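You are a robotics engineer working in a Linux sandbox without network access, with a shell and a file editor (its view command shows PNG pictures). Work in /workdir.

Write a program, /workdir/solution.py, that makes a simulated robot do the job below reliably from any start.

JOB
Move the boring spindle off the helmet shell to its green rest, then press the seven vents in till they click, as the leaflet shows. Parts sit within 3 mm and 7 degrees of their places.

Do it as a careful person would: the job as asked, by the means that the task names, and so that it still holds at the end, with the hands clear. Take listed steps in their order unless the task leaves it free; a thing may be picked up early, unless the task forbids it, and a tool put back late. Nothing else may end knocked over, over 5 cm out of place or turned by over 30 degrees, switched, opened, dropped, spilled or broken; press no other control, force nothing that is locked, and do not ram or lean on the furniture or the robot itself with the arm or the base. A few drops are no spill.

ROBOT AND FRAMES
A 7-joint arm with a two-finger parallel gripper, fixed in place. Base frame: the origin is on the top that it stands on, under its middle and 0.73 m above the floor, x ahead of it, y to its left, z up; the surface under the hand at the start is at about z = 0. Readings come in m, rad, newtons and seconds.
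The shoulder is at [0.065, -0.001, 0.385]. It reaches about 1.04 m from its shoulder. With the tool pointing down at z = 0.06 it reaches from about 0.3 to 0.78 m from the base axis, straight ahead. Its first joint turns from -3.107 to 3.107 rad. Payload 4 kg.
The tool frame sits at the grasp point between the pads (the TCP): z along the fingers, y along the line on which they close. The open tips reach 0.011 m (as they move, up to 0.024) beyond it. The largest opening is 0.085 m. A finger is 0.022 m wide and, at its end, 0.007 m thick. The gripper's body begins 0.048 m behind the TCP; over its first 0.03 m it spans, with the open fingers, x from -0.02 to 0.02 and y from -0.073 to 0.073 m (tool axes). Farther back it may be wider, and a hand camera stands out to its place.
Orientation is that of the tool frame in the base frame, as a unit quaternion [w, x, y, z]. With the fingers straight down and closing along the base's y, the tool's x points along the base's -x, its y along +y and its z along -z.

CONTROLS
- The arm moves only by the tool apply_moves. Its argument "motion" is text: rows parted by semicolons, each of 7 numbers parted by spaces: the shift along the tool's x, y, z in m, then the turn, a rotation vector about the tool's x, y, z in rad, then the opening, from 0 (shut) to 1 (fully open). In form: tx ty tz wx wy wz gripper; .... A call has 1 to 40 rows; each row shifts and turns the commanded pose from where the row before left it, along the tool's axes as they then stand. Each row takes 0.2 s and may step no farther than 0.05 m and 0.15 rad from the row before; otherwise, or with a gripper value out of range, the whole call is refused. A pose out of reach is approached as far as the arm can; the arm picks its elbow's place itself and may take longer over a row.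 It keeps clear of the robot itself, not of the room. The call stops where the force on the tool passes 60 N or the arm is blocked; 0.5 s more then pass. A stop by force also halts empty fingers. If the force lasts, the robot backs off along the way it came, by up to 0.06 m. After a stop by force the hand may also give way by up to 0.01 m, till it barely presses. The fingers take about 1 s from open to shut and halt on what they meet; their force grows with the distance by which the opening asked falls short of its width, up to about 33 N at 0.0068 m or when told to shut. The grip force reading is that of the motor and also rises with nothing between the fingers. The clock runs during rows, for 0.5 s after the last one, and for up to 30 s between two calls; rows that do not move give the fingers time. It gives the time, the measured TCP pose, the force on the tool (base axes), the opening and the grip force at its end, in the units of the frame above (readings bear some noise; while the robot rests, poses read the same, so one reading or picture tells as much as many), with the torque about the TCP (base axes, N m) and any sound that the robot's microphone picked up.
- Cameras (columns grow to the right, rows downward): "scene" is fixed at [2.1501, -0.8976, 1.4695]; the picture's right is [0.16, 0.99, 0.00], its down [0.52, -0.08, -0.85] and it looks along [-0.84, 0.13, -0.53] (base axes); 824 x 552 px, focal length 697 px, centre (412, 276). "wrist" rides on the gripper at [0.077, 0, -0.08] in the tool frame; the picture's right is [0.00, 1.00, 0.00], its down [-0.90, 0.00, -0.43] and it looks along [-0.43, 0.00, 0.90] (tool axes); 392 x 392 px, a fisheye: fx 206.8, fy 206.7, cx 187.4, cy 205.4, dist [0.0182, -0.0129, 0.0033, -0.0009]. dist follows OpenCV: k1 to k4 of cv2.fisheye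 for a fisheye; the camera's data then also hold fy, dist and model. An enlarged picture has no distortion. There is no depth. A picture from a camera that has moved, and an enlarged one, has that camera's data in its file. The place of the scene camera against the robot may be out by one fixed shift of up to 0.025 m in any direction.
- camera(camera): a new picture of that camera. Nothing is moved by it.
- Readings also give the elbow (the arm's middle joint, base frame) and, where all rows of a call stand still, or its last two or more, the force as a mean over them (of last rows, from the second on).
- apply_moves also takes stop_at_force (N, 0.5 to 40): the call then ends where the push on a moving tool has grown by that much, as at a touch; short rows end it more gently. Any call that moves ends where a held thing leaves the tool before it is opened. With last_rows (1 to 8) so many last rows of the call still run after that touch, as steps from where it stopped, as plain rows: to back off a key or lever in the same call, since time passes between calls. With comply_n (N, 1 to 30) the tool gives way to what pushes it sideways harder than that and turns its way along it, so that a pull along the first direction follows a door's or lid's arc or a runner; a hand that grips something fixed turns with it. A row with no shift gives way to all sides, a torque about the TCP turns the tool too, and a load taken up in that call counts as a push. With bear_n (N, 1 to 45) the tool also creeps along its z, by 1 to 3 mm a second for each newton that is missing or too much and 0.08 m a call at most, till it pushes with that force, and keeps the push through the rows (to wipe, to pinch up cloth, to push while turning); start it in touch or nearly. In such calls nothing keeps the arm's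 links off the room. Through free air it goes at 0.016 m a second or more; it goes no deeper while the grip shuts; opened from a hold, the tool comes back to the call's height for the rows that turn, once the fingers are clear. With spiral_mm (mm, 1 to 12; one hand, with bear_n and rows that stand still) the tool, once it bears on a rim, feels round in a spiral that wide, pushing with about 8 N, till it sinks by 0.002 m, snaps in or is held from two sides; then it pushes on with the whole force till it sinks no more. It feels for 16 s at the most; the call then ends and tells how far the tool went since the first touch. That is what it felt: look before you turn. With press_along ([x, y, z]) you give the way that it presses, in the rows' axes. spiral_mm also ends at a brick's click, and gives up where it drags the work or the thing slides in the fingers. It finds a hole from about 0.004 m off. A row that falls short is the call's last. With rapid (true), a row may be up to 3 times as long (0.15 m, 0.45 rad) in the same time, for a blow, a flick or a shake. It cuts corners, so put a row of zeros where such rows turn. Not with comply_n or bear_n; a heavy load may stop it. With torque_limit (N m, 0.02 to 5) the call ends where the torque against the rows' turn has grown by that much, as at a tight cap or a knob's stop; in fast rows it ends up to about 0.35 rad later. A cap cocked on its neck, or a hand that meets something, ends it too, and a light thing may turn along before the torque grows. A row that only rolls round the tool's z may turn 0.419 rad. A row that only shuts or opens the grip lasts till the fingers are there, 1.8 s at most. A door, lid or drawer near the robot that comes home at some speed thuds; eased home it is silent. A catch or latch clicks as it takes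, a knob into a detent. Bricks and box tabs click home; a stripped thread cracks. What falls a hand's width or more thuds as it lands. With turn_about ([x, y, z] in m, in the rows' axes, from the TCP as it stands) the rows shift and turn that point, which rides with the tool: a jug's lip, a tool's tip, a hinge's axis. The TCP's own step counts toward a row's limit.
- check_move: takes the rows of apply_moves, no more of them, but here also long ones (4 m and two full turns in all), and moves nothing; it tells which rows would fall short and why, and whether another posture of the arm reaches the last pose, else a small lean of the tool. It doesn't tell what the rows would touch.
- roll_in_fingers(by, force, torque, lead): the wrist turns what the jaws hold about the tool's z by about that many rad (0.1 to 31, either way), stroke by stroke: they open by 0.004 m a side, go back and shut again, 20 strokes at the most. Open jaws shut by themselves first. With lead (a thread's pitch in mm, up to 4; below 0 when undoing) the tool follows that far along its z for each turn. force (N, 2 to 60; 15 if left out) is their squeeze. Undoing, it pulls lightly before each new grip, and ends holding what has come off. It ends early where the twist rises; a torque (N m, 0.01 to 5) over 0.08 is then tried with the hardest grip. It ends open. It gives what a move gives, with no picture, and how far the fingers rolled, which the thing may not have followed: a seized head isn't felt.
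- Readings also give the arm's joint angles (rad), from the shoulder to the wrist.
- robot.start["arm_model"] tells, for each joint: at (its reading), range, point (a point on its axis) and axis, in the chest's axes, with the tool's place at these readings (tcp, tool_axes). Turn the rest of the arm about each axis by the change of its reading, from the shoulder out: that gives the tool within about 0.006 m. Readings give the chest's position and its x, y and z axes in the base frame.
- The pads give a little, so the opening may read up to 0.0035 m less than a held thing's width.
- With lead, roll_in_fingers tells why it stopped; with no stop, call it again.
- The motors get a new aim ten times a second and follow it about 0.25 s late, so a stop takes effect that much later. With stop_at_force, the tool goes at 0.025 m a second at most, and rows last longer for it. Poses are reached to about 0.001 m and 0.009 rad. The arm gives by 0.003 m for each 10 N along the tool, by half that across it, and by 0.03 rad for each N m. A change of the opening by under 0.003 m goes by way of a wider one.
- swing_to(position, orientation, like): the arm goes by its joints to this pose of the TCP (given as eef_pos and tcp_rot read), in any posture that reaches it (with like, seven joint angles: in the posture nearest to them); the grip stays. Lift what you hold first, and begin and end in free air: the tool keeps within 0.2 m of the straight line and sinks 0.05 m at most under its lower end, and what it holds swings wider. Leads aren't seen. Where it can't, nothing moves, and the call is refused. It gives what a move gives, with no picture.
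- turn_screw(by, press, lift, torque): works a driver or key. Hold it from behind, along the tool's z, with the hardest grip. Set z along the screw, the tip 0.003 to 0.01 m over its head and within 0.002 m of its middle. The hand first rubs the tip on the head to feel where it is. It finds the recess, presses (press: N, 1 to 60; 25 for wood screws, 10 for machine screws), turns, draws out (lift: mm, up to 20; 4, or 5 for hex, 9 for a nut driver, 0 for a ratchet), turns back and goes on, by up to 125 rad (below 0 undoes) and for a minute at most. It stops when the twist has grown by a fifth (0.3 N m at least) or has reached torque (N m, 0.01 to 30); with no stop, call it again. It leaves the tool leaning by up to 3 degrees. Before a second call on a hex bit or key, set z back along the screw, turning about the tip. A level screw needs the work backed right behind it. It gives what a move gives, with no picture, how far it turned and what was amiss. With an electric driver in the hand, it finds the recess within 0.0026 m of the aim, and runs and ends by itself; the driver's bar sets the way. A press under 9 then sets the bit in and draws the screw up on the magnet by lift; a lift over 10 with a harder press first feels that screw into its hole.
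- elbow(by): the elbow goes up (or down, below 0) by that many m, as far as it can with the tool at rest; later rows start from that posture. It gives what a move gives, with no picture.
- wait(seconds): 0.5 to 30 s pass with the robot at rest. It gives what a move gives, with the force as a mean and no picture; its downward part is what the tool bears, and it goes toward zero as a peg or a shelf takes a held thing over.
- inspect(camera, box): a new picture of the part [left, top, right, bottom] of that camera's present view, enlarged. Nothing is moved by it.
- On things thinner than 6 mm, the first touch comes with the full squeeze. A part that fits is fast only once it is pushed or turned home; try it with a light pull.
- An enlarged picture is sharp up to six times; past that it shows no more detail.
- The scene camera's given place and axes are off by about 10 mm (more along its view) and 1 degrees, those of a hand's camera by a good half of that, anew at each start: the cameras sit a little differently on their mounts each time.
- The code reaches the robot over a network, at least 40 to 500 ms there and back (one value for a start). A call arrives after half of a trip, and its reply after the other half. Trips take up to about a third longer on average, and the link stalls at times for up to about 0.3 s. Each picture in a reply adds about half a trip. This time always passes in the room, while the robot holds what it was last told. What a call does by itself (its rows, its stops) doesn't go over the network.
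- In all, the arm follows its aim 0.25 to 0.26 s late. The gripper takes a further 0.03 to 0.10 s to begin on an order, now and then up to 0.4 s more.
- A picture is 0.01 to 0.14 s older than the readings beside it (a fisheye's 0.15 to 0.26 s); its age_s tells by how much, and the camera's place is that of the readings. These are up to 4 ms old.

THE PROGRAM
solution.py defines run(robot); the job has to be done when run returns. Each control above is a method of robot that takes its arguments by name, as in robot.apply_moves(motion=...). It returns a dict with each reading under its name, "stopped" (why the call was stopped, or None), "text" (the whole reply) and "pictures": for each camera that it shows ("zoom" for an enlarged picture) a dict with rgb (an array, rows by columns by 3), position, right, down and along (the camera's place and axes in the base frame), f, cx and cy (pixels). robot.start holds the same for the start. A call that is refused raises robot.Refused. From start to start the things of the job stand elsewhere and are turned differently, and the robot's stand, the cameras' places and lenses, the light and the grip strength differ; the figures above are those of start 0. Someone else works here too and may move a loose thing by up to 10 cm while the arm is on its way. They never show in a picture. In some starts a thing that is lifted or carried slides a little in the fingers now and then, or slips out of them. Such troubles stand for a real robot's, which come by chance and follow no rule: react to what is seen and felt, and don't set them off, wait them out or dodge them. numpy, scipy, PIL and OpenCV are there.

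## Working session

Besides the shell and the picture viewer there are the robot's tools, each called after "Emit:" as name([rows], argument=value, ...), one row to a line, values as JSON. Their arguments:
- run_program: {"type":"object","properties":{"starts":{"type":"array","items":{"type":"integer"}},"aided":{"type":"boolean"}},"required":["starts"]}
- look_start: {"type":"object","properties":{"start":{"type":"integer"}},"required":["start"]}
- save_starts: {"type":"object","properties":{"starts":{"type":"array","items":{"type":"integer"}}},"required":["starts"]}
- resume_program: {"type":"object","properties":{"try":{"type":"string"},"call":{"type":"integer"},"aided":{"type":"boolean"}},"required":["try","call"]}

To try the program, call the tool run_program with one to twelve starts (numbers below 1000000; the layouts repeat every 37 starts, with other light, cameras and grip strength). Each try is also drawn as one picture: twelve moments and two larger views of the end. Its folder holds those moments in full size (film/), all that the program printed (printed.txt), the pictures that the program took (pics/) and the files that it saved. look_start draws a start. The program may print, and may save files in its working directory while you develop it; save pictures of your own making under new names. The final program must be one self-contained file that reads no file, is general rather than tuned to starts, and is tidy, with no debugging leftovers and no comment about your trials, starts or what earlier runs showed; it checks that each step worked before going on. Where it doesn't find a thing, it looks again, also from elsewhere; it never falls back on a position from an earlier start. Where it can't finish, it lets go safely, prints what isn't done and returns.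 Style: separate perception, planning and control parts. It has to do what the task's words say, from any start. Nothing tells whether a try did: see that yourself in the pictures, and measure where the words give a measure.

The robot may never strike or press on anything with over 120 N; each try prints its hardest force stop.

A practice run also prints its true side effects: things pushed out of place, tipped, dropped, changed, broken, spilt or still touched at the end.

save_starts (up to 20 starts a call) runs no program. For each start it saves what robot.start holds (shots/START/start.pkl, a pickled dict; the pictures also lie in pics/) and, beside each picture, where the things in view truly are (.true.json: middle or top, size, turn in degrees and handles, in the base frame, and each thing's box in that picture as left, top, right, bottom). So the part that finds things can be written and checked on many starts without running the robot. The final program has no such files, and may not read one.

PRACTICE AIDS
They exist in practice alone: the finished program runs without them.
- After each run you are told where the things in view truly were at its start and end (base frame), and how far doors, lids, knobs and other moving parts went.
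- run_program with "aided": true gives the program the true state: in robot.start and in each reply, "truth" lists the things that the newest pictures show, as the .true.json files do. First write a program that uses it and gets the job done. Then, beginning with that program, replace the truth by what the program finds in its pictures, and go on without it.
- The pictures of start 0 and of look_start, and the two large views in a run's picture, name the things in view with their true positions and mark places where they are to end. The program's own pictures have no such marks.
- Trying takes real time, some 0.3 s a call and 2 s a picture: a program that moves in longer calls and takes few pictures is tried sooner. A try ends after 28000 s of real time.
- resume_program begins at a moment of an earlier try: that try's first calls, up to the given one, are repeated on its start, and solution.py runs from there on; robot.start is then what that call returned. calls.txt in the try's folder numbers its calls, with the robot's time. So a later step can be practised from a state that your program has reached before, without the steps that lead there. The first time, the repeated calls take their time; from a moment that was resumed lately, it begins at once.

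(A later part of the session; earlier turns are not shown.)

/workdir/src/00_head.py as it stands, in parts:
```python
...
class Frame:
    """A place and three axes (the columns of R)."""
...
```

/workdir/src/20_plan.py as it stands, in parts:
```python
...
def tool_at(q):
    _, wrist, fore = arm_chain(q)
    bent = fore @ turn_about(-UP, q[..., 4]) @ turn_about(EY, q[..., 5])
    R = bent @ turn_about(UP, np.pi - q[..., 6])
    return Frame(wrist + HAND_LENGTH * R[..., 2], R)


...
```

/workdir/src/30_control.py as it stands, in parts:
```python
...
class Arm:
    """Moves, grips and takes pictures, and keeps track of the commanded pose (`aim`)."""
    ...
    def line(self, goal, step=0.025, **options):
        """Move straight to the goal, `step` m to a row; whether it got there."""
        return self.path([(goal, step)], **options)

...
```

```bash
cd /workdir && python tools/lint.py && python tools/build.py && python -c "import solution"
```

```text
unused run 2241
2252 lines; over 100: 0 over 110: 0
few blanks at 17 # ======================================
no docstring: []
2308 lines
```

Emit:
run_program(starts=[51,60,61,62,64,65,66,67,68,69,70,71], aided=true)

```text
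start 51: the program ran to its end; ended at 423 s after 246 calls; force stops 0; side effects: none; picture: runs/023_start51/film.png
truly, at the start (base frame, m): boring spindle middle [0.277, 0.487, 0.242], turned -90.0 degrees; red vent middle [0.092, 0.667, 0.011], turned -130.0 degrees; blue vent middle [0.114, 0.296, 0.021], turned -37.0 degrees; yellow vent middle [0.394, 0.787, 0.021], turned 46.0 degrees; yellow vent middle [0.36, 0.121, 0.021], turned 164.0 degrees; red vent middle [0.387, 0.225, 0.021], turned -158.0 degrees; white vent middle [0.303, 0.806, 0.021], turned 82.0 degrees; helmet shell jig middle [0.278, 0.453, 0.095], turned -90.0 degrees
truly, at the end (base frame, m): boring spindle middle [0.363, 0.295, 0.206], turned -90.0 degrees; red vent middle [0.248, 0.438, 0.168], turned -64.0 degrees; blue vent middle [0.226, 0.488, 0.169], turned -26.0 degrees; yellow vent middle [0.308, 0.541, 0.169], turned 38.0 degrees; yellow vent middle [0.244, 0.543, 0.168], turned -29.0 degrees; blue vent middle [0.331, 0.487, 0.168], turned 56.0 degrees; red vent middle [0.309, 0.433, 0.168], turned 24.0 degrees; white vent middle [0.277, 0.487, 0.183], turned 115.0 degrees; helmet shell jig middle [0.278, 0.453, 0.095], turned -90.0 degrees; shell vent kit board middle [0.273, 0.47, 0.011], turned -90.0 degrees
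calibrated [0.2775 0.4865 0.    ] -89.91784970708326
Done: the spindle is on its rest and the seven vents have clicked in.

start 60: the program ran to its end; ended at 721 s after 435 calls; force stops 0; side effects: none; picture: runs/023_start60/film.png
truly, at the start (base frame, m): boring spindle middle [0.417, 0.045, 0.242], turned -45.0 degrees; red vent middle [0.207, -0.059, 0.011], turned -117.0 degrees; blue vent middle [0.298, -0.114, 0.012], turned 106.0 degrees; yellow vent middle [0.616, 0.089, 0.011], turned -73.0 degrees; yellow vent middle [0.651, -0.206, 0.021], turned 45.0 degrees; red vent middle [0.687, -0.184, 0.021], turned -6.0 degrees; white vent middle [0.255, 0.302, 0.021], turned 177.0 degrees
truly, at the end (base frame, m): boring spindle middle [0.614, -0.03, 0.206], turned -45.0 degrees; red vent middle [0.478, 0.029, 0.168], turned -109.0 degrees; blue vent middle [0.455, 0.084, 0.168], turned 7.0 degrees; yellow vent middle [0.401, 0.105, 0.168], turned -59.0 degrees; yellow vent middle [0.355, 0.062, 0.168], turned -128.0 degrees; blue vent middle [0.381, 0.01, 0.169], turned 112.0 degrees; red vent middle [0.432, -0.01, 0.169], turned -82.0 degrees; white vent middle [0.417, 0.045, 0.183], turned 88.0 degrees; helmet shell jig middle [0.442, 0.022, 0.095], turned -45.0 degrees; shell vent kit board middle [0.426, 0.03, 0.011], turned -45.0 degrees
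calibrated [0.4171 0.0455 0.    ] -45.01055071272397
put down [ 0.5161 -0.103   0.0275] [ 0. -0. -1.]
put down [ 0.4984 -0.1561  0.033 ] [ 1.     -0.0002 -0.    ]
put down [ 0.4984 -0.1561  0.0365] [0. 0. 1.]
put down [ 0.4984 -0.1561  0.033 ] [-0.7072 -0.707   0.    ]
put down [ 0.4984 -0.1561  0.0365] [0. 0. 1.]
put down [ 0.4984 -0.1561  0.033 ] [ 1.     -0.0002 -0.    ]
put down [ 0.4984 -0.1561  0.0365] [ 0. -0.  1.]
Done: the spindle is on its rest and the seven vents have clicked in.

start 61: the program ran to its end; ended at 763 s after 431 calls; force stops 0; side effects: none; picture: runs/023_start61/film.png
truly, at the start (base frame, m): boring spindle middle [0.453, 0.01, 0.242], turned -45.0 degrees; red vent middle [0.152, 0.056, 0.012], turned -45.0 degrees; blue vent middle [0.762, -0.118, 0.021], turned -110.0 degrees; yellow vent middle [0.23, -0.019, 0.011], turned -48.0 degrees; yellow vent middle [0.63, -0.312, 0.021], turned 145.0 degrees; blue vent middle [0.244, 0.262, 0.021], turned -73.0 degrees; red vent middle [0.53, -0.294, 0.021], turned 55.0 degrees; white vent middle [0.204, 0.153, 0.021], turned 72.0 degrees
truly, at the end (base frame, m): boring spindle middle [0.649, -0.065, 0.206], turned -46.0 degrees; red vent middle [0.513, -0.006, 0.168], turned -8.0 degrees; blue vent middle [0.49, 0.048, 0.168], turned -46.0 degrees; yellow vent middle [0.436, 0.07, 0.169], turned -96.0 degrees; yellow vent middle [0.389, 0.027, 0.168], turned -74.0 degrees; blue vent middle [0.416, -0.026, 0.169], turned -166.0 degrees; red vent middle [0.466, -0.046, 0.168], turned 7.0 degrees; white vent middle [0.452, 0.01, 0.183], turned 8.0 degrees; helmet shell jig middle [0.477, -0.014, 0.095], turned -45.0 degrees; shell vent kit board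 middle [0.462, -0.005, 0.011], turned -45.0 degrees
calibrated [0.4525 0.0105 0.    ] -45.02046264212812
SETBACK what was held slipped out of the fingers
resurvey [-0.4705 -0.058  -0.4503] [0.075  0.2163 0.1125 0.1496 0.1031 0.1317 0.1637 0.2856]
SETBACK what was held slipped out of the fingers
resurvey [-0.118   0.0055 -0.0298] [0.1719 0.1567 0.0412 0.1155 0.0744 0.0862 0.2229 0.0395]
put down [0.3218 0.304  0.023 ] [-1.      0.0004  0.    ]
put down [0.3041 0.3217 0.0265] [-0. -0.  1.]
SETBACK what was held slipped out of the fingers
put down [0.3041 0.3217 0.023 ] [-1.      0.0004  0.    ]
SETBACK the arm was stopped on its way
put down [0.3041 0.3217 0.0265] [0. 0. 1.]
Done: the spindle is on its rest and the seven vents have clicked in.

start 62: the program ran to its end; ended at 435 s after 252 calls; force stops 0; side effects: none; picture: runs/023_start62/film.png
truly, at the start (base frame, m): boring spindle middle [0.488, -0.026, 0.242], turned -45.0 degrees; red vent middle [0.277, 0.156, 0.021], turned 100.0 degrees; blue vent middle [0.766, -0.233, 0.021], turned -130.0 degrees; yellow vent middle [0.354, 0.243, 0.021], turned -169.0 degrees; yellow vent middle [0.501, -0.319, 0.011], turned 111.0 degrees; blue vent middle [0.265, -0.071, 0.011], turned -6.0 degrees; red vent middle [0.723, -0.345, 0.021], turned 160.0 degrees; white vent middle [0.405, 0.17, 0.022], turned -110.0 degrees
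truly, at the end (base frame, m): boring spindle middle [0.685, -0.101, 0.206], turned -45.0 degrees; red vent middle [0.502, -0.081, 0.169], turned -171.0 degrees; blue vent middle [0.452, -0.061, 0.169], turned 106.0 degrees; yellow vent middle [0.472, 0.034, 0.168], turned 177.0 degrees; yellow vent middle [0.426, -0.009, 0.169], turned 34.0 degrees; blue vent middle [0.526, 0.013, 0.168], turned -2.0 degrees; red vent middle [0.549, -0.041, 0.168], turned -176.0 degrees; white vent middle [0.488, -0.026, 0.183], turned -144.0 degrees; helmet shell jig middle [0.513, -0.049, 0.095], turned -45.0 degrees; shell vent kit board middle [0.497, -0.04, 0.011], turned -45.0 degrees
calibrated [ 0.4876 -0.0247  0.    ] -44.99550460894782
Done: the spindle is on its rest and the seven vents have clicked in.

start 64: the program ran to its end; ended at 568 s after 378 calls; force stops 0; side effects: none; picture: runs/023_start64/film.png
truly, at the start (base frame, m): boring spindle middle [0.453, 0.01, 0.242], turned -45.0 degrees; red vent middle [0.195, 0.133, 0.021], turned 84.0 degrees; blue vent middle [0.425, -0.295, 0.011], turned 58.0 degrees; yellow vent middle [0.152, 0.17, 0.021], turned 43.0 degrees; yellow vent middle [0.533, -0.353, 0.012], turned 107.0 degrees; blue vent middle [0.33, 0.165, 0.022], turned 22.0 degrees; red vent middle [0.739, -0.081, 0.021], turned 21.0 degrees; white vent middle [0.266, 0.263, 0.021], turned 142.0 degrees; helmet shell jig middle [0.478, -0.014, 0.095], turned -45.0 degrees; shell vent kit board middle [0.462, -0.005, 0.011], turned -45.0 degrees
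truly, at the end (base frame, m): boring spindle middle [0.649, -0.065, 0.206], turned -44.0 degrees; red vent middle [0.467, -0.046, 0.169], turned -176.0 degrees; blue vent middle [0.49, 0.048, 0.168], turned 88.0 degrees; yellow vent middle [0.39, 0.027, 0.168], turned 53.0 degrees; yellow vent middle [0.436, 0.07, 0.168], turned -58.0 degrees; blue vent middle [0.416, -0.025, 0.169], turned -46.0 degrees; red vent middle [0.513, -0.006, 0.169], turned -15.0 degrees; white vent middle [0.453, 0.01, 0.183], turned 82.0 degrees; helmet shell jig middle [0.478, -0.014, 0.095], turned -45.0 degrees; shell vent kit board middle [0.462, -0.005, 0.011], turned -45.0 degrees
calibrated [0.453  0.0105 0.    ] -44.96474821963342
put down [ 0.4992 -0.3324  0.0165] [-0.  0.  1.]
put down [ 0.4284 -0.2617  0.013 ] [-0.7067 -0.7075 -0.    ]
put down [ 0.4284 -0.2617  0.0165] [0. 0. 1.]
SETBACK the grip on the vent failed
SETBACK the vent has been moved
Done: the spindle is on its rest and the seven vents have clicked in.

start 65: the program ran to its end; ended at 550 s after 299 calls; force stops 0; side effects: none; picture: runs/023_start65/film.png
truly, at the start (base frame, m): boring spindle middle [0.264, 0.327, 0.242], turned 0.0 degrees; blue vent middle [0.644, 0.402, 0.021], turned -75.0 degrees; yellow vent middle [0.591, 0.245, 0.021], turned 3.0 degrees; blue vent middle [-0.013, 0.399, 0.022], turned 90.0 degrees; red vent middle [0.343, 0.142, 0.011], turned 39.0 degrees; white vent middle [-0.014, 0.312, 0.021], turned -85.0 degrees
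truly, at the end (base frame, m): boring spindle middle [0.455, 0.413, 0.206], turned 0.0 degrees; red vent middle [0.318, 0.358, 0.168], turned -62.0 degrees; blue vent middle [0.263, 0.276, 0.169], turned 164.0 degrees; yellow vent middle [0.207, 0.295, 0.168], turned -140.0 degrees; yellow vent middle [0.209, 0.358, 0.169], turned 92.0 degrees; blue vent middle [0.263, 0.381, 0.168], turned -15.0 degrees; red vent middle [0.313, 0.298, 0.169], turned 14.0 degrees; white vent middle [0.264, 0.327, 0.183], turned -119.0 degrees; helmet shell jig middle [0.298, 0.328, 0.095], turned 0.0 degrees; shell vent kit board middle [0.28, 0.323, 0.011], turned 0.0 degrees
calibrated [0.2631 0.3276 0.    ] 0.020056785141762595
SETBACK the vent has been moved
put down [-0.0369  0.3925  0.0265] [-0. -0.  1.]
put down [-0.0369  0.3925  0.0265] [-0. -0.  1.]
Done: the spindle is on its rest and the seven vents have clicked in.

start 66: the program ran to its end; ended at 606 s after 319 calls; force stops 0; side effects: none; picture: runs/023_start66/film.png
truly, at the start (base frame, m): boring spindle middle [0.363, 0.327, 0.242], turned 0.0 degrees; red vent middle [0.095, 0.364, 0.021], turned 146.0 degrees; blue vent middle [0.403, 0.122, 0.011], turned 175.0 degrees; yellow vent middle [0.047, 0.463, 0.021], turned -36.0 degrees; yellow vent middle [0.682, 0.15, 0.011], turned -94.0 degrees; blue vent middle [0.402, 0.514, 0.012], turned 178.0 degrees; red vent middle [0.723, 0.414, 0.021], turned 114.0 degrees; white vent middle [0.059, 0.293, 0.021], turned -157.0 degrees
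truly, at the end (base frame, m): boring spindle middle [0.555, 0.413, 0.206], turned 1.0 degrees; red vent middle [0.417, 0.359, 0.168], turned 123.0 degrees; blue vent middle [0.362, 0.276, 0.169], turned -166.0 degrees; yellow vent middle [0.307, 0.295, 0.168], turned -23.0 degrees; yellow vent middle [0.309, 0.358, 0.168], turned 21.0 degrees; blue vent middle [0.363, 0.381, 0.168], turned 170.0 degrees; red vent middle [0.412, 0.298, 0.169], turned 41.0 degrees; white vent middle [0.363, 0.327, 0.183], turned 119.0 degrees; helmet shell jig middle [0.397, 0.328, 0.095], turned 0.0 degrees; shell vent kit board middle [0.38, 0.323, 0.011], turned 0.0 degrees
calibrated [0.3628 0.3268 0.    ] 0.08626173095470138
SETBACK the vent has been moved
put down [0.4874 0.542  0.013 ] [-1.     -0.0015  0.    ]
put down [0.5129 0.242  0.0365] [-0.  0.  1.]
Done: the spindle is on its rest and the seven vents have clicked in.

start 67: the program ran to its end; ended at 459 s after 275 calls; force stops 0; side effects: none; picture: runs/023_start67/film.png
truly, at the start (base frame, m): boring spindle middle [0.364, 0.327, 0.242], turned 0.0 degrees; red vent middle [0.156, 0.121, 0.011], turned 50.0 degrees; blue vent middle [0.383, 0.15, 0.011], turned 82.0 degrees; yellow vent middle [0.199, 0.135, 0.011], turned 87.0 degrees; yellow vent middle [0.646, 0.466, 0.021], turned -118.0 degrees; blue vent middle [0.07, 0.35, 0.021], turned -75.0 degrees; red vent middle [0.497, 0.143, 0.011], turned -153.0 degrees; white vent middle [0.04, 0.251, 0.021], turned -167.0 degrees
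truly, at the end (base frame, m): boring spindle middle [0.555, 0.413, 0.206], turned 0.0 degrees; red vent middle [0.418, 0.358, 0.169], turned -56.0 degrees; blue vent middle [0.363, 0.381, 0.168], turned 27.0 degrees; yellow vent middle [0.31, 0.358, 0.169], turned 85.0 degrees; yellow vent middle [0.307, 0.295, 0.169], turned -15.0 degrees; blue vent middle [0.362, 0.276, 0.169], turned -81.0 degrees; red vent middle [0.413, 0.298, 0.169], turned -140.0 degrees; white vent middle [0.364, 0.327, 0.183], turned 110.0 degrees; helmet shell jig middle [0.398, 0.328, 0.095], turned 0.0 degrees; shell vent kit board middle [0.38, 0.323, 0.011], turned 0.0 degrees
calibrated [0.3623 0.3276 0.    ] -0.031448417181074724
SETBACK the grip on the vent failed
SETBACK the vent has been moved
Done: the spindle is on its rest and the seven vents have clicked in.

start 68: the program ran to its end; ended at 409 s after 245 calls; force stops 0; side effects: none; picture: runs/023_start68/film.png
truly, at the start (base frame, m): boring spindle middle [0.327, 0.237, 0.242], turned -90.0 degrees; red vent middle [0.461, 0.502, 0.021], turned -64.0 degrees; blue vent middle [0.504, 0.175, 0.011], turned 20.0 degrees; yellow vent middle [0.345, 0.525, 0.021], turned -75.0 degrees; yellow vent middle [0.429, -0.103, 0.021], turned -77.0 degrees; blue vent middle [0.122, 0.414, 0.011], turned 5.0 degrees; red vent middle [0.346, -0.15, 0.021], turned 3.0 degrees; white vent middle [0.463, 0.558, 0.021], turned -168.0 degrees
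truly, at the end (base frame, m): boring spindle middle [0.413, 0.045, 0.206], turned -105.0 degrees; red vent middle [0.359, 0.183, 0.168], turned -126.0 degrees; blue vent middle [0.381, 0.238, 0.168], turned 72.0 degrees; yellow vent middle [0.295, 0.293, 0.168], turned -68.0 degrees; yellow vent middle [0.358, 0.291, 0.168], turned -64.0 degrees; blue vent middle [0.276, 0.238, 0.169], turned 24.0 degrees; red vent middle [0.298, 0.188, 0.169], turned 23.0 degrees; white vent middle [0.327, 0.237, 0.183], turned -120.0 degrees; helmet shell jig middle [0.328, 0.203, 0.095], turned -90.0 degrees; shell vent kit board middle [0.323, 0.22, 0.011], turned -90.0 degrees
calibrated [0.3278 0.2381 0.    ] -90.03442740721961
Done: the spindle is on its rest and the seven vents have clicked in.

start 69: the program ran to its end; ended at 490 s after 265 calls; force stops 0; side effects: none; picture: runs/023_start69/film.png
truly, at the start (base frame, m): boring spindle middle [0.488, -0.026, 0.242], turned -45.0 degrees; red vent middle [0.389, -0.191, 0.011], turned -128.0 degrees; blue vent middle [0.743, -0.183, 0.021], turned 50.0 degrees; yellow vent middle [0.235, 0.141, 0.021], turned -159.0 degrees; yellow vent middle [0.611, -0.363, 0.021], turned -146.0 degrees; blue vent middle [0.204, -0.03, 0.011], turned -110.0 degrees; red vent middle [0.473, -0.279, 0.011], turned 71.0 degrees; white vent middle [0.287, -0.069, 0.011], turned 44.0 degrees
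truly, at the end (base frame, m): boring spindle middle [0.684, -0.101, 0.206], turned -44.0 degrees; red vent middle [0.549, -0.041, 0.169], turned 153.0 degrees; blue vent middle [0.452, -0.061, 0.169], turned 132.0 degrees; yellow vent middle [0.472, 0.034, 0.168], turned 126.0 degrees; yellow vent middle [0.426, -0.009, 0.168], turned -16.0 degrees; blue vent middle [0.526, 0.013, 0.168], turned 166.0 degrees; red vent middle [0.502, -0.081, 0.168], turned 16.0 degrees; white vent middle [0.488, -0.026, 0.183], turned 16.0 degrees; helmet shell jig middle [0.513, -0.049, 0.095], turned -45.0 degrees; shell vent kit board middle [0.497, -0.04, 0.011], turned -45.0 degrees
calibrated [ 0.4873 -0.0243  0.    ] -44.994633935206416
Done: the spindle is on its rest and the seven vents have clicked in.

start 70: the program ran to its end; ended at 503 s after 314 calls; force stops 0; side effects: none; picture: runs/023_start70/film.png
truly, at the start (base frame, m): boring spindle middle [0.364, 0.327, 0.242], turned 0.0 degrees; red vent middle [0.412, 0.127, 0.011], turned -130.0 degrees; blue vent middle [0.676, 0.187, 0.021], turned -49.0 degrees; yellow vent middle [0.04, 0.391, 0.021], turned 2.0 degrees; yellow vent middle [0.648, 0.405, 0.021], turned 128.0 degrees; blue vent middle [0.086, 0.342, 0.021], turned 58.0 degrees; red vent middle [0.755, 0.305, 0.021], turned -80.0 degrees; white vent middle [0.097, 0.266, 0.021], turned 43.0 degrees
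truly, at the end (base frame, m): boring spindle middle [0.555, 0.413, 0.206], turned 0.0 degrees; red vent middle [0.418, 0.359, 0.168], turned -75.0 degrees; blue vent middle [0.363, 0.277, 0.168], turned -124.0 degrees; yellow vent middle [0.309, 0.358, 0.169], turned 169.0 degrees; blue vent middle [0.363, 0.381, 0.168], turned -1.0 degrees; red vent middle [0.412, 0.298, 0.168], turned -134.0 degrees; white vent middle [0.364, 0.327, 0.183], turned 9.0 degrees; helmet shell jig middle [0.398, 0.328, 0.095], turned 0.0 degrees; shell vent kit board middle [0.38, 0.323, 0.011], turned 0.0 degrees
calibrated [0.3624 0.3267 0.    ] 0.009815864318512647
SETBACK what was held slipped out of the fingers
put down [0.5124 0.1167 0.0165] [ 0. -0.  1.]
Done: the spindle is on its rest and the seven vents have clicked in.

start 71: the program ran to its end; ended at 429 s after 269 calls; force stops 0; side effects: none; picture: runs/023_start71/film.png
truly, at the start (base frame, m): boring spindle middle [0.488, -0.026, 0.242], turned -45.0 degrees; red vent middle [0.26, -0.067, 0.011], turned -76.0 degrees; blue vent middle [0.703, -0.303, 0.021], turned 52.0 degrees; yellow vent middle [0.245, 0.104, 0.021], turned -53.0 degrees; yellow vent middle [0.498, -0.318, 0.011], turned 102.0 degrees; blue vent middle [0.216, -0.047, 0.011], turned -110.0 degrees; red vent middle [0.585, -0.317, 0.021], turned 160.0 degrees; white vent middle [0.266, 0.153, 0.021], turned 171.0 degrees; helmet shell jig middle [0.513, -0.049, 0.095], turned -45.0 degrees
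truly, at the end (base frame, m): boring spindle middle [0.685, -0.1, 0.206], turned -45.0 degrees; red vent middle [0.549, -0.041, 0.168], turned 128.0 degrees; blue vent middle [0.452, -0.061, 0.169], turned 51.0 degrees; yellow vent middle [0.472, 0.034, 0.168], turned 15.0 degrees; yellow vent middle [0.426, -0.009, 0.168], turned 75.0 degrees; blue vent middle [0.526, 0.013, 0.168], turned 91.0 degrees; red vent middle [0.502, -0.081, 0.169], turned 174.0 degrees; white vent middle [0.488, -0.026, 0.183], turned 168.0 degrees; helmet shell jig middle [0.513, -0.049, 0.095], turned -45.0 degrees; shell vent kit board middle [0.497, -0.04, 0.011], turned -45.0 degrees
calibrated [ 0.4873 -0.0246  0.    ] -44.904167756225604
SETBACK what was held slipped out of the fingers
Done: the spindle is on its rest and the seven vents have clicked in.
```

```bash
cd /workdir && grep -n -B14 -A8 "stopped on its way" runs/023_start61/log.txt | cut -c1-260; echo; grep -n "thud\|SETBACK\|^spindle \|pick spindle" runs/023_start61/log.txt | cut -c1-250 | head -50
```

```text
444-pick red [0.3037 0.3234 0.022 ] [-1.     -0.008   0.0052] cost 4.071528283224637 held [ 0.001 -0.     0.019] [ 0.8162 -0.     -0.5778] 0.042 J [-0.3265  0.116   0.022 ]
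445-   move [0.2936 0.3234 0.0382] miss [ 0.6694  0.0372 -0.4708] F [0.8, 0.1, 1.1] w 0.0423 q [1.388, 1.025, -0.01, 2.218, 1.885, 0.646, -0.159] t 684.2 
446-   move [0.2936 0.3234 0.0382] miss [ 0.5694  0.0372 -0.2708] F [0.2, 0.8, 1.3] w 0.024 q [1.388, 1.025, -0.01, 2.218, 1.885, 0.646, -0.159] t 685.4 
447-   move [0.2833 0.3233 0.0639] miss [-0.3066 -0.0799 -0.8156] F [0.6, 0.6, -0.2] w 0.024 q [1.417, 0.948, -0.014, 2.244, 1.785, 0.632, -0.077] t 686.9 
448-in hand 0.86 [0.0012 0.0004 0.0172] [ 0.8202 -0.0039 -0.5721] expected [ 0.001 -0.     0.019] [ 0.8162 -0.     -0.5778] | true red err [ 0.9  0.8 -1. ] tilt 90 (mine 90) yaw 89.0
449-  route 3 [[-0.33, 0.11, 0.04], [-0.33, 0.11, 0.06], [-0.33, 0.1, 0.06], [-0.32, 0.12, 0.05]]
450-   like [ 1.4213  0.8881 -0.0148  2.2561  1.7164  0.6255  0.0027] off 0.015207837744988878
451-   move [0.2832 0.3233 0.083 ] miss [ 0.2979 -0.0994 -0.0999] F [0.0, 0.4, -0.4] w 0.024 q [1.407, 0.89, -0.03, 2.255, 1.719, 0.635, 0.005] t 691.3 
452-   refused [ 1.3675  1.2028 -0.3821  2.342   1.8504  1.3389  2.1402]
453-   move [0.285  0.3162 0.0791] miss [-0.1519  0.3035 -0.1461] F [-0.1, 0.0, -0.2] w 0.024 q [1.454, 0.927, -0.003, 2.265, 1.742, 0.67, 0.257] t 693.0 
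454-   move [0.2859 0.3109 0.0762] miss [ 0.0815 -0.6981  0.3504] F [-0.4, -0.8, -0.2] w 0.024 q [1.506, 0.963, 0.023, 2.278, 1.752, 0.7, 0.513] t 694.6 
455-   move [0.286  0.3074 0.0741] miss [-0.3079  0.0456  0.1777] F [-0.1, -0.3, 0.6] w 0.024 q [1.569, 0.998, 0.066, 2.285, 1.768, 0.707, 0.764] t 696.1 
456-   move [0.2851 0.3055 0.0726] miss [0.4586 0.6247 0.1916] F [-0.1, 0.0, -0.5] w 0.024 q [1.618, 1.031, 0.093, 2.299, 1.801, 0.73, 1.0] t 697.7 
457-   move [0.2833 0.3051 0.0716] miss [ 9.0399 -1.7377  4.7119] F [-0.6, 0.4, -0.4] w 0.024 q [1.583, 1.031, 0.063, 2.302, 1.806, 0.773, 1.164] t 700.1 stopped in row 4: the arm was blocked (forearm on something 
458:SETBACK the arm was stopped on its way
459-  route 2 [[-0.31, 0.11, 0.06], [-0.27, 0.13, 0.07], [-0.32, 0.12, 0.05]]
460-   like [ 1.2845  1.1304 -0.2035  2.3764  1.9898  1.2001  2.0124] off 0.009551142583867689
461-   move [0.3348 0.2916 0.0829] miss [-0.0291  0.3175 -0.5724] F [-1.0, -0.5, 0.0] w 0.024 q [1.288, 1.14, -0.195, 2.368, 1.995, 1.199, 2.011] t 705.2 
462-   like [ 1.2069  1.3603 -0.5     2.3692  2.0136  1.639   2.8617] off 0.025000000000000022
463-   move [0.2897 0.3184 0.0604] miss [-0.3613 -0.1669 -0.4898] F [-0.1, 0.0, 0.4] w 0.024 q [1.225, 1.372, -0.475, 2.358, 2.025, 1.625, 2.843] t 708.5 
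464-put down [0.3041 0.3217 0.0265] [0. 0. 1.]
465-in hand 0.92 [ 0.001  -0.      0.0176] [ 0.8228 -0.0067 -0.5682] expected [0.0012 0.0004 0.0172] [ 0.8202 -0.0039 -0.5721] | true red err [-0.1 -0.3 -1. ] tilt 1 (mine 0) yaw -6.0
466-   move [0.2896 0.3178 0.0417] miss [ 0.0338  0.182  -0.4266] F [0.1, -0.7, 0.1] w 0.024 q [1.232, 1.419, -0.45, 2.327, 2.049, 1.627, 2.826] t 711.5 

21:pick spindle 0.262442266804081 [0.    0.    0.112] [ 0.  0. -1.] 0.085
26:spindle in hand 0.53 [-55.7179 -15.8594 118.2523] [27.7467  6.6256] centre [ 0.4655 -0.0149  0.2659] 28.594378200867425 [([0.453, 0.01, 0.258], -45.0, 0)] [-0.02, -0.01, 0.01]
31:   move [ 0.6448 -0.07    0.3235] miss [-59.1354  98.6153  -5.8319] F [-0.3, 0.9, 0.7] w 0.0 q [-0.108, 0.536, -0.009, 1.466, -0.291, 1.093, 1.763] t 56.6 the held thing left the tool; the commanded pose is now the   thud
32:SETBACK what was held slipped out of the fingers
41:spindle 0.65 [0.6606 0.1327 0.0231] 90.26505153150302 [-0.5785  0.8157 -0.0046] [([0.661, 0.133, 0.022], 35.0, 90)]
88:pick spindle 2.385929486823943 [-0.075  0.     0.007] [ 1. -0. -0.] 0.085
93:spindle in hand 0.7 [-73.8173  -0.9166   8.6181] [89.2418  0.5314] centre [0.6596 0.1334 0.0502] 89.78979793074902 [([0.66, 0.133, 0.049], 35.0, 90)] [-0.03, -0.07, -0.02]
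99:SETBACK what was held slipped out of the fingers
112:spindle 0.7 [0.6425 0.1143 0.0231] 90.24287172531362 [-0.6839  0.7296 -0.0042] [([0.643, 0.114, 0.022], 43.0, 90)]
124:pick spindle 2.9520471824702517 [-0.075 -0.     0.007] [ 1.  0. -0.] 0.085
129:spindle in hand 0.72 [-74.7856  -0.4219   6.9731] [89.5842  0.2662] centre [0.6421 0.1146 0.0606] 89.8443735056904 [([0.643, 0.114, 0.06], 43.0, 90)] [0.01, 0.02, 0.01]
139:spindle in hand 0.73 [-75.0221   0.0769   8.7999] [89.5615 -0.1482] centre [ 0.65   -0.0635  0.2522] 0.8083739987793731 [([0.651, -0.063, 0.252], -46.0, 0)] [-0.05, 0.05, 0.02]
141:spindle in hand 0.71 [-75.148    0.55     8.7174] [89.4883 -0.2915] centre [ 0.6479 -0.0654  0.2329] 0.3322679238916553 [([0.648, -0.065, 0.233], -46.0, 0)] [-0.03, 0.05, 0.0]
143:spindle in hand 0.68 [-74.7569  -0.3408   8.2266] [89.348   0.2387] centre [ 0.6479 -0.0658  0.2061] 0.43654499911482103 [([0.649, -0.065, 0.206], -46.0, 0)] [-0.03, -0.01, 0.01]
402:SETBACK what was held slipped out of the fingers
458:SETBACK the arm was stopped on its way
```

```bash
cd /workdir && for s in 64 67; do grep -n -B9 -A5 "grip on the vent failed" runs/023_start$s/log.txt | cut -c1-240; echo; done; grep -n "saw white\|^pick white" runs/023_start51/log.txt | cut -c1-200
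```

```text
319-   move [ 0.7385 -0.1056  0.097 ] miss [0.1328 0.2405 0.1424] F [-0.5, 0.0, 0.0] w 0.0418 q [-0.344, 1.365, -0.021, 0.51, -0.401, 1.41, -1.15] t 444.2 
320-pick red [ 0.74   -0.0812  0.0256] [-0.0154  0.0092  0.9998] cost 1.5358621731680797 held [ 0.008 -0.     0.02 ] [-0.4307  0.     -0.9025] 0.042 J [0.2678 0.1379 0.0256]
321-  saw red 0.87 [ 0.7395 -0.0804  0.0245] [-0.0022 -0.015   0.9999] | true red err [ 0.5  0.7 -1. ] tilt 0 (mine 1) yaw 21.0
322-   move [ 0.734  -0.1177  0.0916] miss [0.3613 0.1813 0.7795] F [-0.1, -0.9, 0.2] w 0.0418 q [-0.445, 1.415, -0.091, 0.501, -0.501, 1.429, -1.173] t 449.2 
323-pick red [ 0.7394 -0.0816  0.0256] [-0.0022 -0.015   0.9999] cost 1.142357426658307 held [ 0.008 -0.     0.02 ] [-0.5611  0.     -0.8278] 0.042 J [0.2677 0.1372 0.0256]
324-   move [ 0.7387 -0.0865  0.0466] miss [ 0.303   0.1804 -0.5672] F [0.0, 0.1, -0.3] w 0.0418 q [-0.405, 1.464, -0.096, 0.539, -0.51, 1.332, -1.159] t 452.2 
325-   move [ 0.7387 -0.0865  0.0466] miss [ 0.403  -0.1196 -0.2672] F [0.3, -0.6, -0.2] w 0.0001 q [-0.405, 1.464, -0.096, 0.539, -0.51, 1.332, -1.159] t 453.5 
326-   move [ 0.7387 -0.0865  0.0466] miss [ 0.403  -0.1196 -0.2672] F [0.3, -0.3, 0.1] w 0.0419 q [-0.405, 1.464, -0.096, 0.539, -0.51, 1.332, -1.159] t 454.9 
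327-   move [ 0.734  -0.1177  0.0916] miss [-0.5387 -0.2187 -0.3205] F [-1.0, -0.6, -0.5] w 0.0419 q [-0.445, 1.414, -0.089, 0.506, -0.499, 1.426, -1.169] t 456.1 
328:SETBACK the grip on the vent failed
329-   move [ 0.7404 -0.0931  0.0996] miss [ 0.9568 -0.5708  0.973 ] F [0.4, -0.2, 1.2] w 0.0419 q [-0.236, 1.321, 0.052, 0.534, -0.3, 1.382, -1.131] t 459.2 
330-pick red [ 0.7394 -0.0816  0.0256] [-0.0022 -0.015   0.9999] cost 1.5721966521991433 held [0.008  0.     0.0195] [-0.2446  0.     -0.9696] 0.042 J [0.2677 0.1372 0.0256]
331-SETBACK the vent has been moved
332-  route 4 None
333-   like [-0.1451  1.0365  0.4138  0.6755 -0.7766  1.2193 -1.3732] off 0.015228613376950306

193-   move [0.3858 0.1327 0.0902] miss [-0.5993 -0.0095  0.2045] F [-1.0, 0.7, -0.2] w 0.0426 q [0.424, 0.803, 0.475, 2.211, -1.286, 0.714, -0.248] t 292.7 
194-pick blue [0.3821 0.1499 0.0157] [0.0029 0.033  0.9995] cost 1.7796179026749686 held [0.009 0.    0.021] [-0.3719 -0.     -0.9283] 0.042 J [ 0.02   -0.1777  0.0157]
195-  saw blue 0.77 [0.3826 0.15   0.0151] [ 0.0007 -0.0189  0.9998] | true blu err [-0.4  0.1 -0.4] tilt 0 (mine 1) yaw 82.0
196-   move [0.3832 0.1379 0.0897] miss [-0.0659  0.4741 -0.0505] F [-0.1, 0.0, 0.8] w 0.0426 q [0.525, 0.773, 0.483, 2.265, -1.391, 0.599, -0.368] t 302.0 
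197-pick blue [0.3827 0.1495 0.0156] [ 0.0007 -0.0189  0.9998] cost 1.0152365834419146 held [0.008  0.     0.0195] [-0.2405 -0.     -0.9707] 0.042 J [ 0.0206 -0.1781  0.0156]
198-   move [0.3826 0.1522 0.0365] miss [ 0.08   -0.3505  0.8754] F [0.6, -0.1, 0.5] w 0.0426 q [0.515, 0.923, 0.407, 2.244, -1.653, 0.576, -0.155] t 305.1 
199-   move [0.3826 0.1522 0.0365] miss [-0.12   -0.4505  0.8754] F [-0.2, 0.4, 0.0] w 0.0 q [0.515, 0.923, 0.407, 2.244, -1.655, 0.576, -0.155] t 306.6 
200-   move [0.3826 0.1522 0.0365] miss [-0.12   -0.4505  0.8754] F [0.0, 0.1, -0.2] w 0.042 q [0.515, 0.923, 0.407, 2.244, -1.655, 0.576, -0.155] t 308.1 
201-   move [0.3832 0.1379 0.0897] miss [ 0.5341 -0.0259  1.6495] F [0.5, 0.3, 0.2] w 0.042 q [0.515, 0.764, 0.468, 2.264, -1.379, 0.586, -0.377] t 309.4 
202:SETBACK the grip on the vent failed
203-  route 2 None
204-   like [ 0.2249  0.7701  0.2298  2.3154 -1.2457  0.6087 -0.1123] off 0.015944567991920483
205-   move [0.3242 0.1393 0.0967] miss [0.1727 0.0269 0.0685] F [0.2, -0.3, 0.1] w 0.042 q [0.209, 0.763, 0.218, 2.327, -1.251, 0.6, -0.099] t 312.1 
206-   like [-0.2686  0.9499  0.      2.1852 -1.2565  0.7001 -0.0096] off 0.004631338926689992
207-   move [0.3843 0.1074 0.0782] miss [-0.1367  0.5777  0.2859] F [-0.1, 0.0, -0.4] w 0.042 q [-0.271, 0.949, 0.002, 2.189, -1.258, 0.702, -0.005] t 314.2 

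53:  saw white 0.87 [0.3035 0.8067 0.024 ] [-0.0057 -0.0177  0.9998] | true whi err [ 0.6  0.8 -1.5] tilt 0 (mine 1) yaw 82.0
60:pick white [0.3032 0.8056 0.0256] [-0.0057 -0.0177  0.9998] cost 1.38528745076516 held [0.007 0.    0.02 ] [-0.4062 -0.     -0.9138] 0.042 J [-0.3191  0.0262  0.0256]
61:  saw white 0.88 [0.3032 0.8056 0.0253] [-0.0001 -0.0131  0.9999] | true whi err [ 0.2 -0.3 -0.2] tilt 0 (mine 1) yaw 82.0
63:pick white [0.3032 0.8053 0.0256] [-0.0001 -0.0131  0.9999] cost 1.180396413785703 held [ 0.007 -0.     0.02 ] [-0.4107 -0.     -0.9118] 0.042 J [-0.3188  0.0262  0.0256]
188:  saw white 0.35 [0.3432 0.6386 0.0205] [-0.9982 -0.037  -0.0473] | true blu err [ 41.7 -41.2  -0.3] tilt 0 (mine 93) yaw 91.0
```

```bash
cd /workdir && grep -c "refused" runs/0{1[5-9],2[0-9]}_start*/log.txt 2>/dev/null | grep -v ':0'; grep -h -B1 -A9 "refused" runs/0{1[5-9],2[0-9]}_start*/log.txt | cut -c1-200 | sed -E 's/miss \[[^]]*\] F \[[^]]*\]//' | head -90; grep -h "blocked" runs/0{1[5-9],2[0-9]}_start*/log.txt | cut -c150-330; sed -n 457p runs/023_start61/log.txt; grep -n "swing_to" runs/023_start61/calls.txt | tail -12
```

```text
runs/016_start2/log.txt:1
runs/016_start27/log.txt:1
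runs/017_start8/log.txt:1
runs/018_start10/log.txt:1
runs/018_start3/log.txt:1
runs/019_start12/log.txt:2
runs/019_start16/log.txt:1
runs/019_start17/log.txt:1
runs/019_start22/log.txt:1
runs/020_start29/log.txt:2
runs/020_start34/log.txt:1
runs/020_start6/log.txt:1
runs/021_start40/log.txt:2
runs/021_start41/log.txt:1
runs/021_start43/log.txt:1
runs/021_start47/log.txt:1
runs/023_start61/log.txt:1
runs/023_start64/log.txt:2
  route 1
   refused [ 1.5752  0.1468  0.      1.8913  0.      1.1035 -2.3606]
   move [0.1463 0.3468 0.2359]  w 0.0415 q [1.316, 0.356, -0.012, 2.051, 0.005, 0.735, -2.115] t 2437.8 
   move [0.1341 0.3498 0.2516]  w 0.0415 q [1.346, 0.326, -0.017, 2.025, 0.007, 0.791, -2.152] t 2439.8 
   move [0.1216 0.3516 0.2676]  w 0.0415 q [1.375, 0.297, -0.024, 2.007, 0.009, 0.836, -2.187] t 2441.8 
   move [0.1089 0.3522 0.2838]  w 0.0415 q [1.403, 0.269, -0.033, 1.981, 0.01, 0.892, -2.225] t 2443.8 
   move [0.0961 0.3516 0.3002]  w 0.0415 q [1.431, 0.241, -0.044, 1.957, 0.012, 0.942, -2.264] t 2445.9 
   move [0.0834 0.3497 0.3167]  w 0.0415 q [1.452, 0.209, -0.054, 1.936, 0.012, 0.997, -2.297] t 2447.9 
   move [0.0708 0.3466 0.3333]  w 0.0415 q [1.477, 0.182, -0.068, 1.908, 0.012, 1.052, -2.334] t 2449.9 
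   move [0.0585 0.3421 0.35  ]  w 0.0415 q [1.499, 0.148, -0.084, 1.887, 0.012, 1.105, -2.372] t 2452.0 
  route 1
--
  route 1
   refused [-0.6861 -0.1394  0.      2.1791  0.      1.102  -1.6701]
   move [ 0.45   -0.3286  0.3621]  w 0.0421 q [-0.668, 0.508, 0.063, 1.325, -0.038, 1.307, -0.246] t 1124.3 
   move [ 0.422  -0.3037  0.3705]  w 0.0421 q [-0.635, 0.414, 0.106, 1.447, -0.054, 1.281, -0.426] t 1126.6 
   move [ 0.3925 -0.2778  0.3757]  w 0.0421 q [-0.595, 0.323, 0.148, 1.569, -0.058, 1.251, -0.621] t 1129.6 
   move [ 0.3618 -0.251   0.3776]  w 0.0421 q [-0.555, 0.229, 0.182, 1.696, -0.049, 1.218, -0.819] t 1132.0 
   move [ 0.3301 -0.2236  0.3759]  w 0.0421 q [-0.522, 0.134, 0.206, 1.822, -0.037, 1.183, -1.026] t 1134.5 
   move [ 0.2977 -0.1959  0.3708]  w 0.0421 q [-0.492, 0.037, 0.208, 1.946, -0.012, 1.155, -1.253] t 1136.9 
   move [ 0.2648 -0.1682  0.3622]  w 0.0421 q [-0.489, -0.056, 0.197, 2.063, 0.009, 1.136, -1.48] t 1139.4 
   move [ 0.2317 -0.1406  0.35  ]  w 0.0421 q [-0.503, -0.154, 0.166, 2.189, 0.028, 1.101, -1.705] t 1142.1 
  tile [ 0.0507 -0.1661  0.014 ] 9 of 284
--
   move [ 0.5313 -0.2792  0.158 ]  w 0.0243 q [-1.045, 0.939, -0.405, 1.461, -0.258, 0.86, 1.218] t 377.6 
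   refused [-1.669   1.4874 -1.      1.6671 -0.5616  1.2112  1.968 ]
   move [ 0.5179 -0.2497  0.1471]  w 0.0243 q [-1.122, 1.012, -0.478, 1.478, -0.298, 0.911, 1.314] t 379.7 
   move [ 0.5078 -0.2224  0.1469]  w 0.0243 q [-1.197, 1.082, -0.55, 1.506, -0.333, 0.949, 1.41] t 381.6 
   move [ 0.5006 -0.199   0.1566]  w 0.0243 q [-1.272, 1.155, -0.623, 1.525, -0.372, 0.995, 1.506] t 383.3 
   move [ 0.4952 -0.1813  0.1753]  w 0.0243 q [-1.353, 1.223, -0.693, 1.555, -0.412, 1.035, 1.597] t 385.1 
   move [ 0.4904 -0.1704  0.2016]  w 0.0243 q [-1.428, 1.297, -0.768, 1.58, -0.45, 1.079, 1.691] t 386.9 
   move [ 0.4844 -0.167   0.2343]  w 0.0243 q [-1.503, 1.37, -0.84, 1.599, -0.483, 1.126, 1.789] t 388.9 
   move [ 0.4755 -0.1714  0.2714]  w 0.0243 q [-1.58, 1.44, -0.913, 1.621, -0.518, 1.176, 1.883] t 391.1 
   move [ 0.462  -0.1829  0.3114]  w 0.0243 q [-1.655, 1.51, -0.988, 1.641, -0.553, 1.22, 1.977] t 393.7 
   like [-1.6971  1.8284 -1.      1.8091 -0.3048  0.9163  2.0572] off 0.09483475445075573
--
   move [0.8066 0.0668 0.1142]  w 0.024 q [0.585, 1.18, 0.534, 1.566, 2.573, 0.325, 2.916] t 378.6 
   refused [ 0.2169  1.0458 -0.0165  1.567   1.822   0.2723  2.558 ]
   move [0.7991 0.0605 0.1043]  w 0.024 q [0.564, 1.171, 0.51, 1.573, 2.562, 0.3, 2.759] t 380.1 
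   move [0.7914 0.0566 0.0955]  w 0.024 q [0.536, 1.161, 0.473, 1.569, 2.482, 0.269, 2.684] t 381.3 
   move [0.7837 0.055  0.0879]  w 0.0226 q [0.494, 1.141, 0.414, 1.571, 2.419, 0.255, 2.602] t 382.7 
   move [0.7761 0.0558 0.0818]  w 0.0 q [0.485, 1.138, 0.396, 1.571, 2.382, 0.253, 2.562] t 383.9 stopped in row 2: the held thing left the tool; the com
SETBACK what was held slipped out of the fingers
   move [0.7804 0.0559 0.1342]  w 0.0 q [0.536, 1.052, 0.482, 1.593, 2.349, 0.157, 2.592] t 385.1 
   move [0.7804 0.0559 0.1342]  w 0.0419 q [0.534, 1.054, 0.483, 1.593, 2.349, 0.155, 2.592] t 386.5 
  tile [ 0.804  -0.0595  0.0158] 67 of 999
  route 2 None
--
  route 2 [[0.29, -0.22, 0.03], [0.24, -0.14, 0.07], [0.25, -0.22, 0.03]]
   refused [-0.0274  0.9462 -0.0072  1.8492 -1.0954  0.7178 -0.8887]
   move [0.5329 0.1338 0.0607]  w 0.0241 q [-0.246, 1.285, -0.007, 2.196, -2.189, 1.253, -2.534] t 511.8 
   move [0.5235 0.1655 0.0739]  w 0.0241 q [-0.162, 1.239, 0.051, 2.155, -2.053, 1.243, -2.311] t 514.0 
   move [0.5103 0.1883 0.0824]  w 0.0241 q [-0.079, 1.194, 0.124, 2.107, -1.913, 1.232, -2.079] t 515.9 
   move [0.4969 0.2015 0.0862]  w 0.0241 q [0.0, 1.147, 0.192, 2.056, -1.777, 1.21, -1.845] t 517.7 
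   move [0.4868 0.2052 0.0864]  w 0.0241 q [0.059, 1.107, 0.241, 2.007, -1.649, 1.169, -1.587] t 519.5 
   move [0.4832 0.2003 0.0847]  w 0.0241 q [0.129, 1.063, 0.304, 1.96, -1.538, 1.127, -1.309] t 521.3 
   move [0.4883 0.1887 0.0835]  w 0.0241 q [0.182, 1.018, 0.339, 1.915, -1.429, 1.054, -1.035] t 523.1 
   move [0.5036 0.1725 0.0854]  w 0.0241 q [0.222, 0.97, 0.367, 1.864, -1.323, 0.972, -0.756] t 524.9 
   like [-0.1281  0.989   0.      1.8016 -0.9445  0.6693 -0.5996] off 0.009614124533992796
--
  route 1 [[0.1, -0.22, 0.03], [0.1, -0.21, 0.04]]
   refused [-0.276   1.3586  0.      1.0981 -0.6082  1.4954  2.6836]
   move [0.5529 0.075  0.0655]  w 0.0241 q [-0.234, 1.033, 0.024, 2.093, -1.998, 0.78, 0.421] t 543.0 
   move [0.5848 0.1017 0.0797]  w 0.0241 q [-0.211, 1.073, 0.054, 1.951, -1.81, 0.904, 0.735] t 545.5 
   move [0.5983 0.123  0.0908]  w 0.0241 q [-0.215, 1.124, 0.066, 1.81, -1.632, 1.028, 1.072] t 547.4 
   move [0.5962 0.1354 0.0957]  w 0.0241 q [-0.22, 1.169, 0.065, 1.667, -1.442, 1.126, 1.405] t 549.4 
   move [0.5828 0.1359 0.0931]  w 0.0241 q [-0.234, 1.216, 0.052, 1.529, -1.243, 1.216, 1.733] t 551.3 
   move [0.5627 0.1225 0.0833]  w 0.0241 q [-0.241, 1.26, 0.051, 1.389, -1.047, 1.312, 2.061] t 553.1 
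   move [0.5407 0.0945 0.0684]  w 0.0241 q [-0.26, 1.314, 0.026, 1.237, -0.829, 1.407, 2.379] t 555.4 
   move [0.5206 0.0529 0.0517]  w 0.0241 q [-0.269, 1.361, 0.024, 1.098, -0.627, 1.506, 2.695] t 558.1 
put down [0.5123 0.067  0.0165] [0. 0. 1.]
--
  route 2 [[0.1, -0.22, 0.03], [0.12, -0.14, 0.07], [0.1, -0.21, 0.04]]
   refused [-0.2689  0.9897 -0.112   2.116  -1.8657  0.6792  0.5139]
   move [0.5113 0.0705 0.0624]  w 0.0244 q [-0.728, 1.311, -0.517, 1.63, -0.536, 0.806, 2.138] t 708.9 
   move [0.513  0.0963 0.0749]  w 0.0244 q [-0.679, 1.274, -0.485, 1.693, -0.684, 0.775, 1.873] t 710.8 
   move [0.5158 0.116  0.0835]  w 0.0244 q [-0.632, 1.237, -0.45, 1.763, -0.862, 0.731, 1.639] t 712.5 
   move [0.5191 0.1298 0.0882]  w 0.0244 q [-0.597, 1.201, -0.435, 1.834, -1.023, 0.677, 1.393] t 714.0 
   move [0.5222 0.1373 0.0895]  w 0.0244 q [-0.565, 1.168, -0.428, 1.901, -1.194, 0.609, 1.154] t 715.6 
   move [0.5246 0.1385 0.0885]  w 0.0244 q [-0.55, 1.136, -0.435, 1.97, -1.384, 0.529, 0.946] t 717.1 
   move [0.5255 0.1334 0.0859]  w 0.0244 q [-0.541, 1.103, -0.454, 2.037, -1.623, 0.447, 0.782] t 718.7 
   move [0.5241 0.1223 0.0831]  w 0.0244 q [-0.511, 1.061, -0.443, 2.103, -1.932, 0.403, 0.688] t 720.2 
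   like [-0.2121  0.969   0.      2.2452 -2.2261  0.6473  0.1012] off 0.011907818258629188
--
  route 2 None
   refused [ 1.4739  0.3155  0.3764  2.3588 -0.5311  0.5087  1.7152]
   move [0.1985 0.1776 0.1074]  w 0.0421 q [0.757, 0.74, -0.471, 2.323, 0.834, 0.613, 2.492] t 690.9 
   move [0.1899 0.1719 0.1206]  w 0.0421 q [0.798, 0.695, -0.438, 2.328, 0.721, 0.62, 2.285] t 692.4 
   move [0.1798 0.1739 0.133 ]  w 0.0421 q [0.843, 0.635, -0.386, 2.332, 0.583, 0.614, 2.11] t 694.1 
   move [0.1691 0.1832 0.1446]  w 0.0421 q [0.869, 0.578, -0.361, 2.33, 0.466, 0.604, 1.92] t 695.7 
 stopped in row 4: the arm was blocked (forearm on something 
   move [0.2833 0.3051 0.0716] miss [ 9.0399 -1.7377  4.7119] F [-0.6, 0.4, -0.4] w 0.024 q [1.583, 1.031, 0.063, 2.302, 1.806, 0.773, 1.164] t 700.1 stopped in row 4: the arm was blocked (forearm on something 
362:362 655.4 s swing_to
363:363 657.7 s swing_to
364:364 659.3 s swing_to
372:372 672.1 s swing_to
373:373 676.4 s swing_to
384:384 691.3 s swing_to
395:395 705.2 s swing_to
396:396 708.5 s swing_to
404:404 721.6 s swing_to
405:405 725.3 s swing_to
416:416 744.1 s swing_to
417:417 745.7 s swing_to
```

```bash
cd /workdir && sed -n 380,396p runs/023_start61/calls.txt && cat > /tmp/probe.py <<'E'

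def run(robot):
    arm=Arm.__new__(Arm); arm.robot=robot; arm.reply=robot.wait(seconds=0.5); arm.aim=arm.tool; arm.opening=0; arm.heard=""; arm.mount=np.zeros(6); arm.still=True
    print(arm.reply["joint angles"])
    start=arm.posture; goal=np.array([1.3675,1.2028,-0.3821,2.342,1.8504,1.3389,2.1402])
    def swing(q):
        t=tool_at(q)
        try:
            r=robot.swing_to(position=t.p.tolist(), like=q.tolist(), orientation=np.roll(Rotation.from_matrix(t.R).as_quat(),1).tolist()); print("ok",q,r["joint angles"],r["stopped"]); return True
        except robot.Refused as e: print("refused",q,e); return False
    if swing(goal): swing(start)
    for k in range(1,9):
        ok=swing(start+(goal-start)*k/8)
    robot.camera(camera="scene")
    swing(start); arm.reply=robot.wait(seconds=0.5); arm.aim=arm.tool
    way=tool_at(np.linspace(start,goal,9))
    for p,R in zip(way.p[1:],way.R[1:]):
        ok=arm.line(Frame(p,R),stop_at_force=10); print(arm.reply["joint angles"],arm.reply["stopped"])
        if not ok: break
    robot.camera(camera="scene"); robot.camera(camera="wrist")
E
python tools/build.py /tmp/probe.py
```

```text
380 685.4 s apply_moves
381 686.9 s apply_moves
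382 688.0 s wait
383 688.1 s inspect
384 691.3 s swing_to
385 691.5 s check_move
386 693.0 s apply_moves
387 693.1 s check_move
388 694.6 s apply_moves
389 694.7 s check_move
390 696.1 s apply_moves
391 696.3 s check_move
392 697.7 s apply_moves
393 697.9 s check_move
394 700.1 s apply_moves
395 705.2 s swing_to
396 708.5 s swing_to
2328 lines
```

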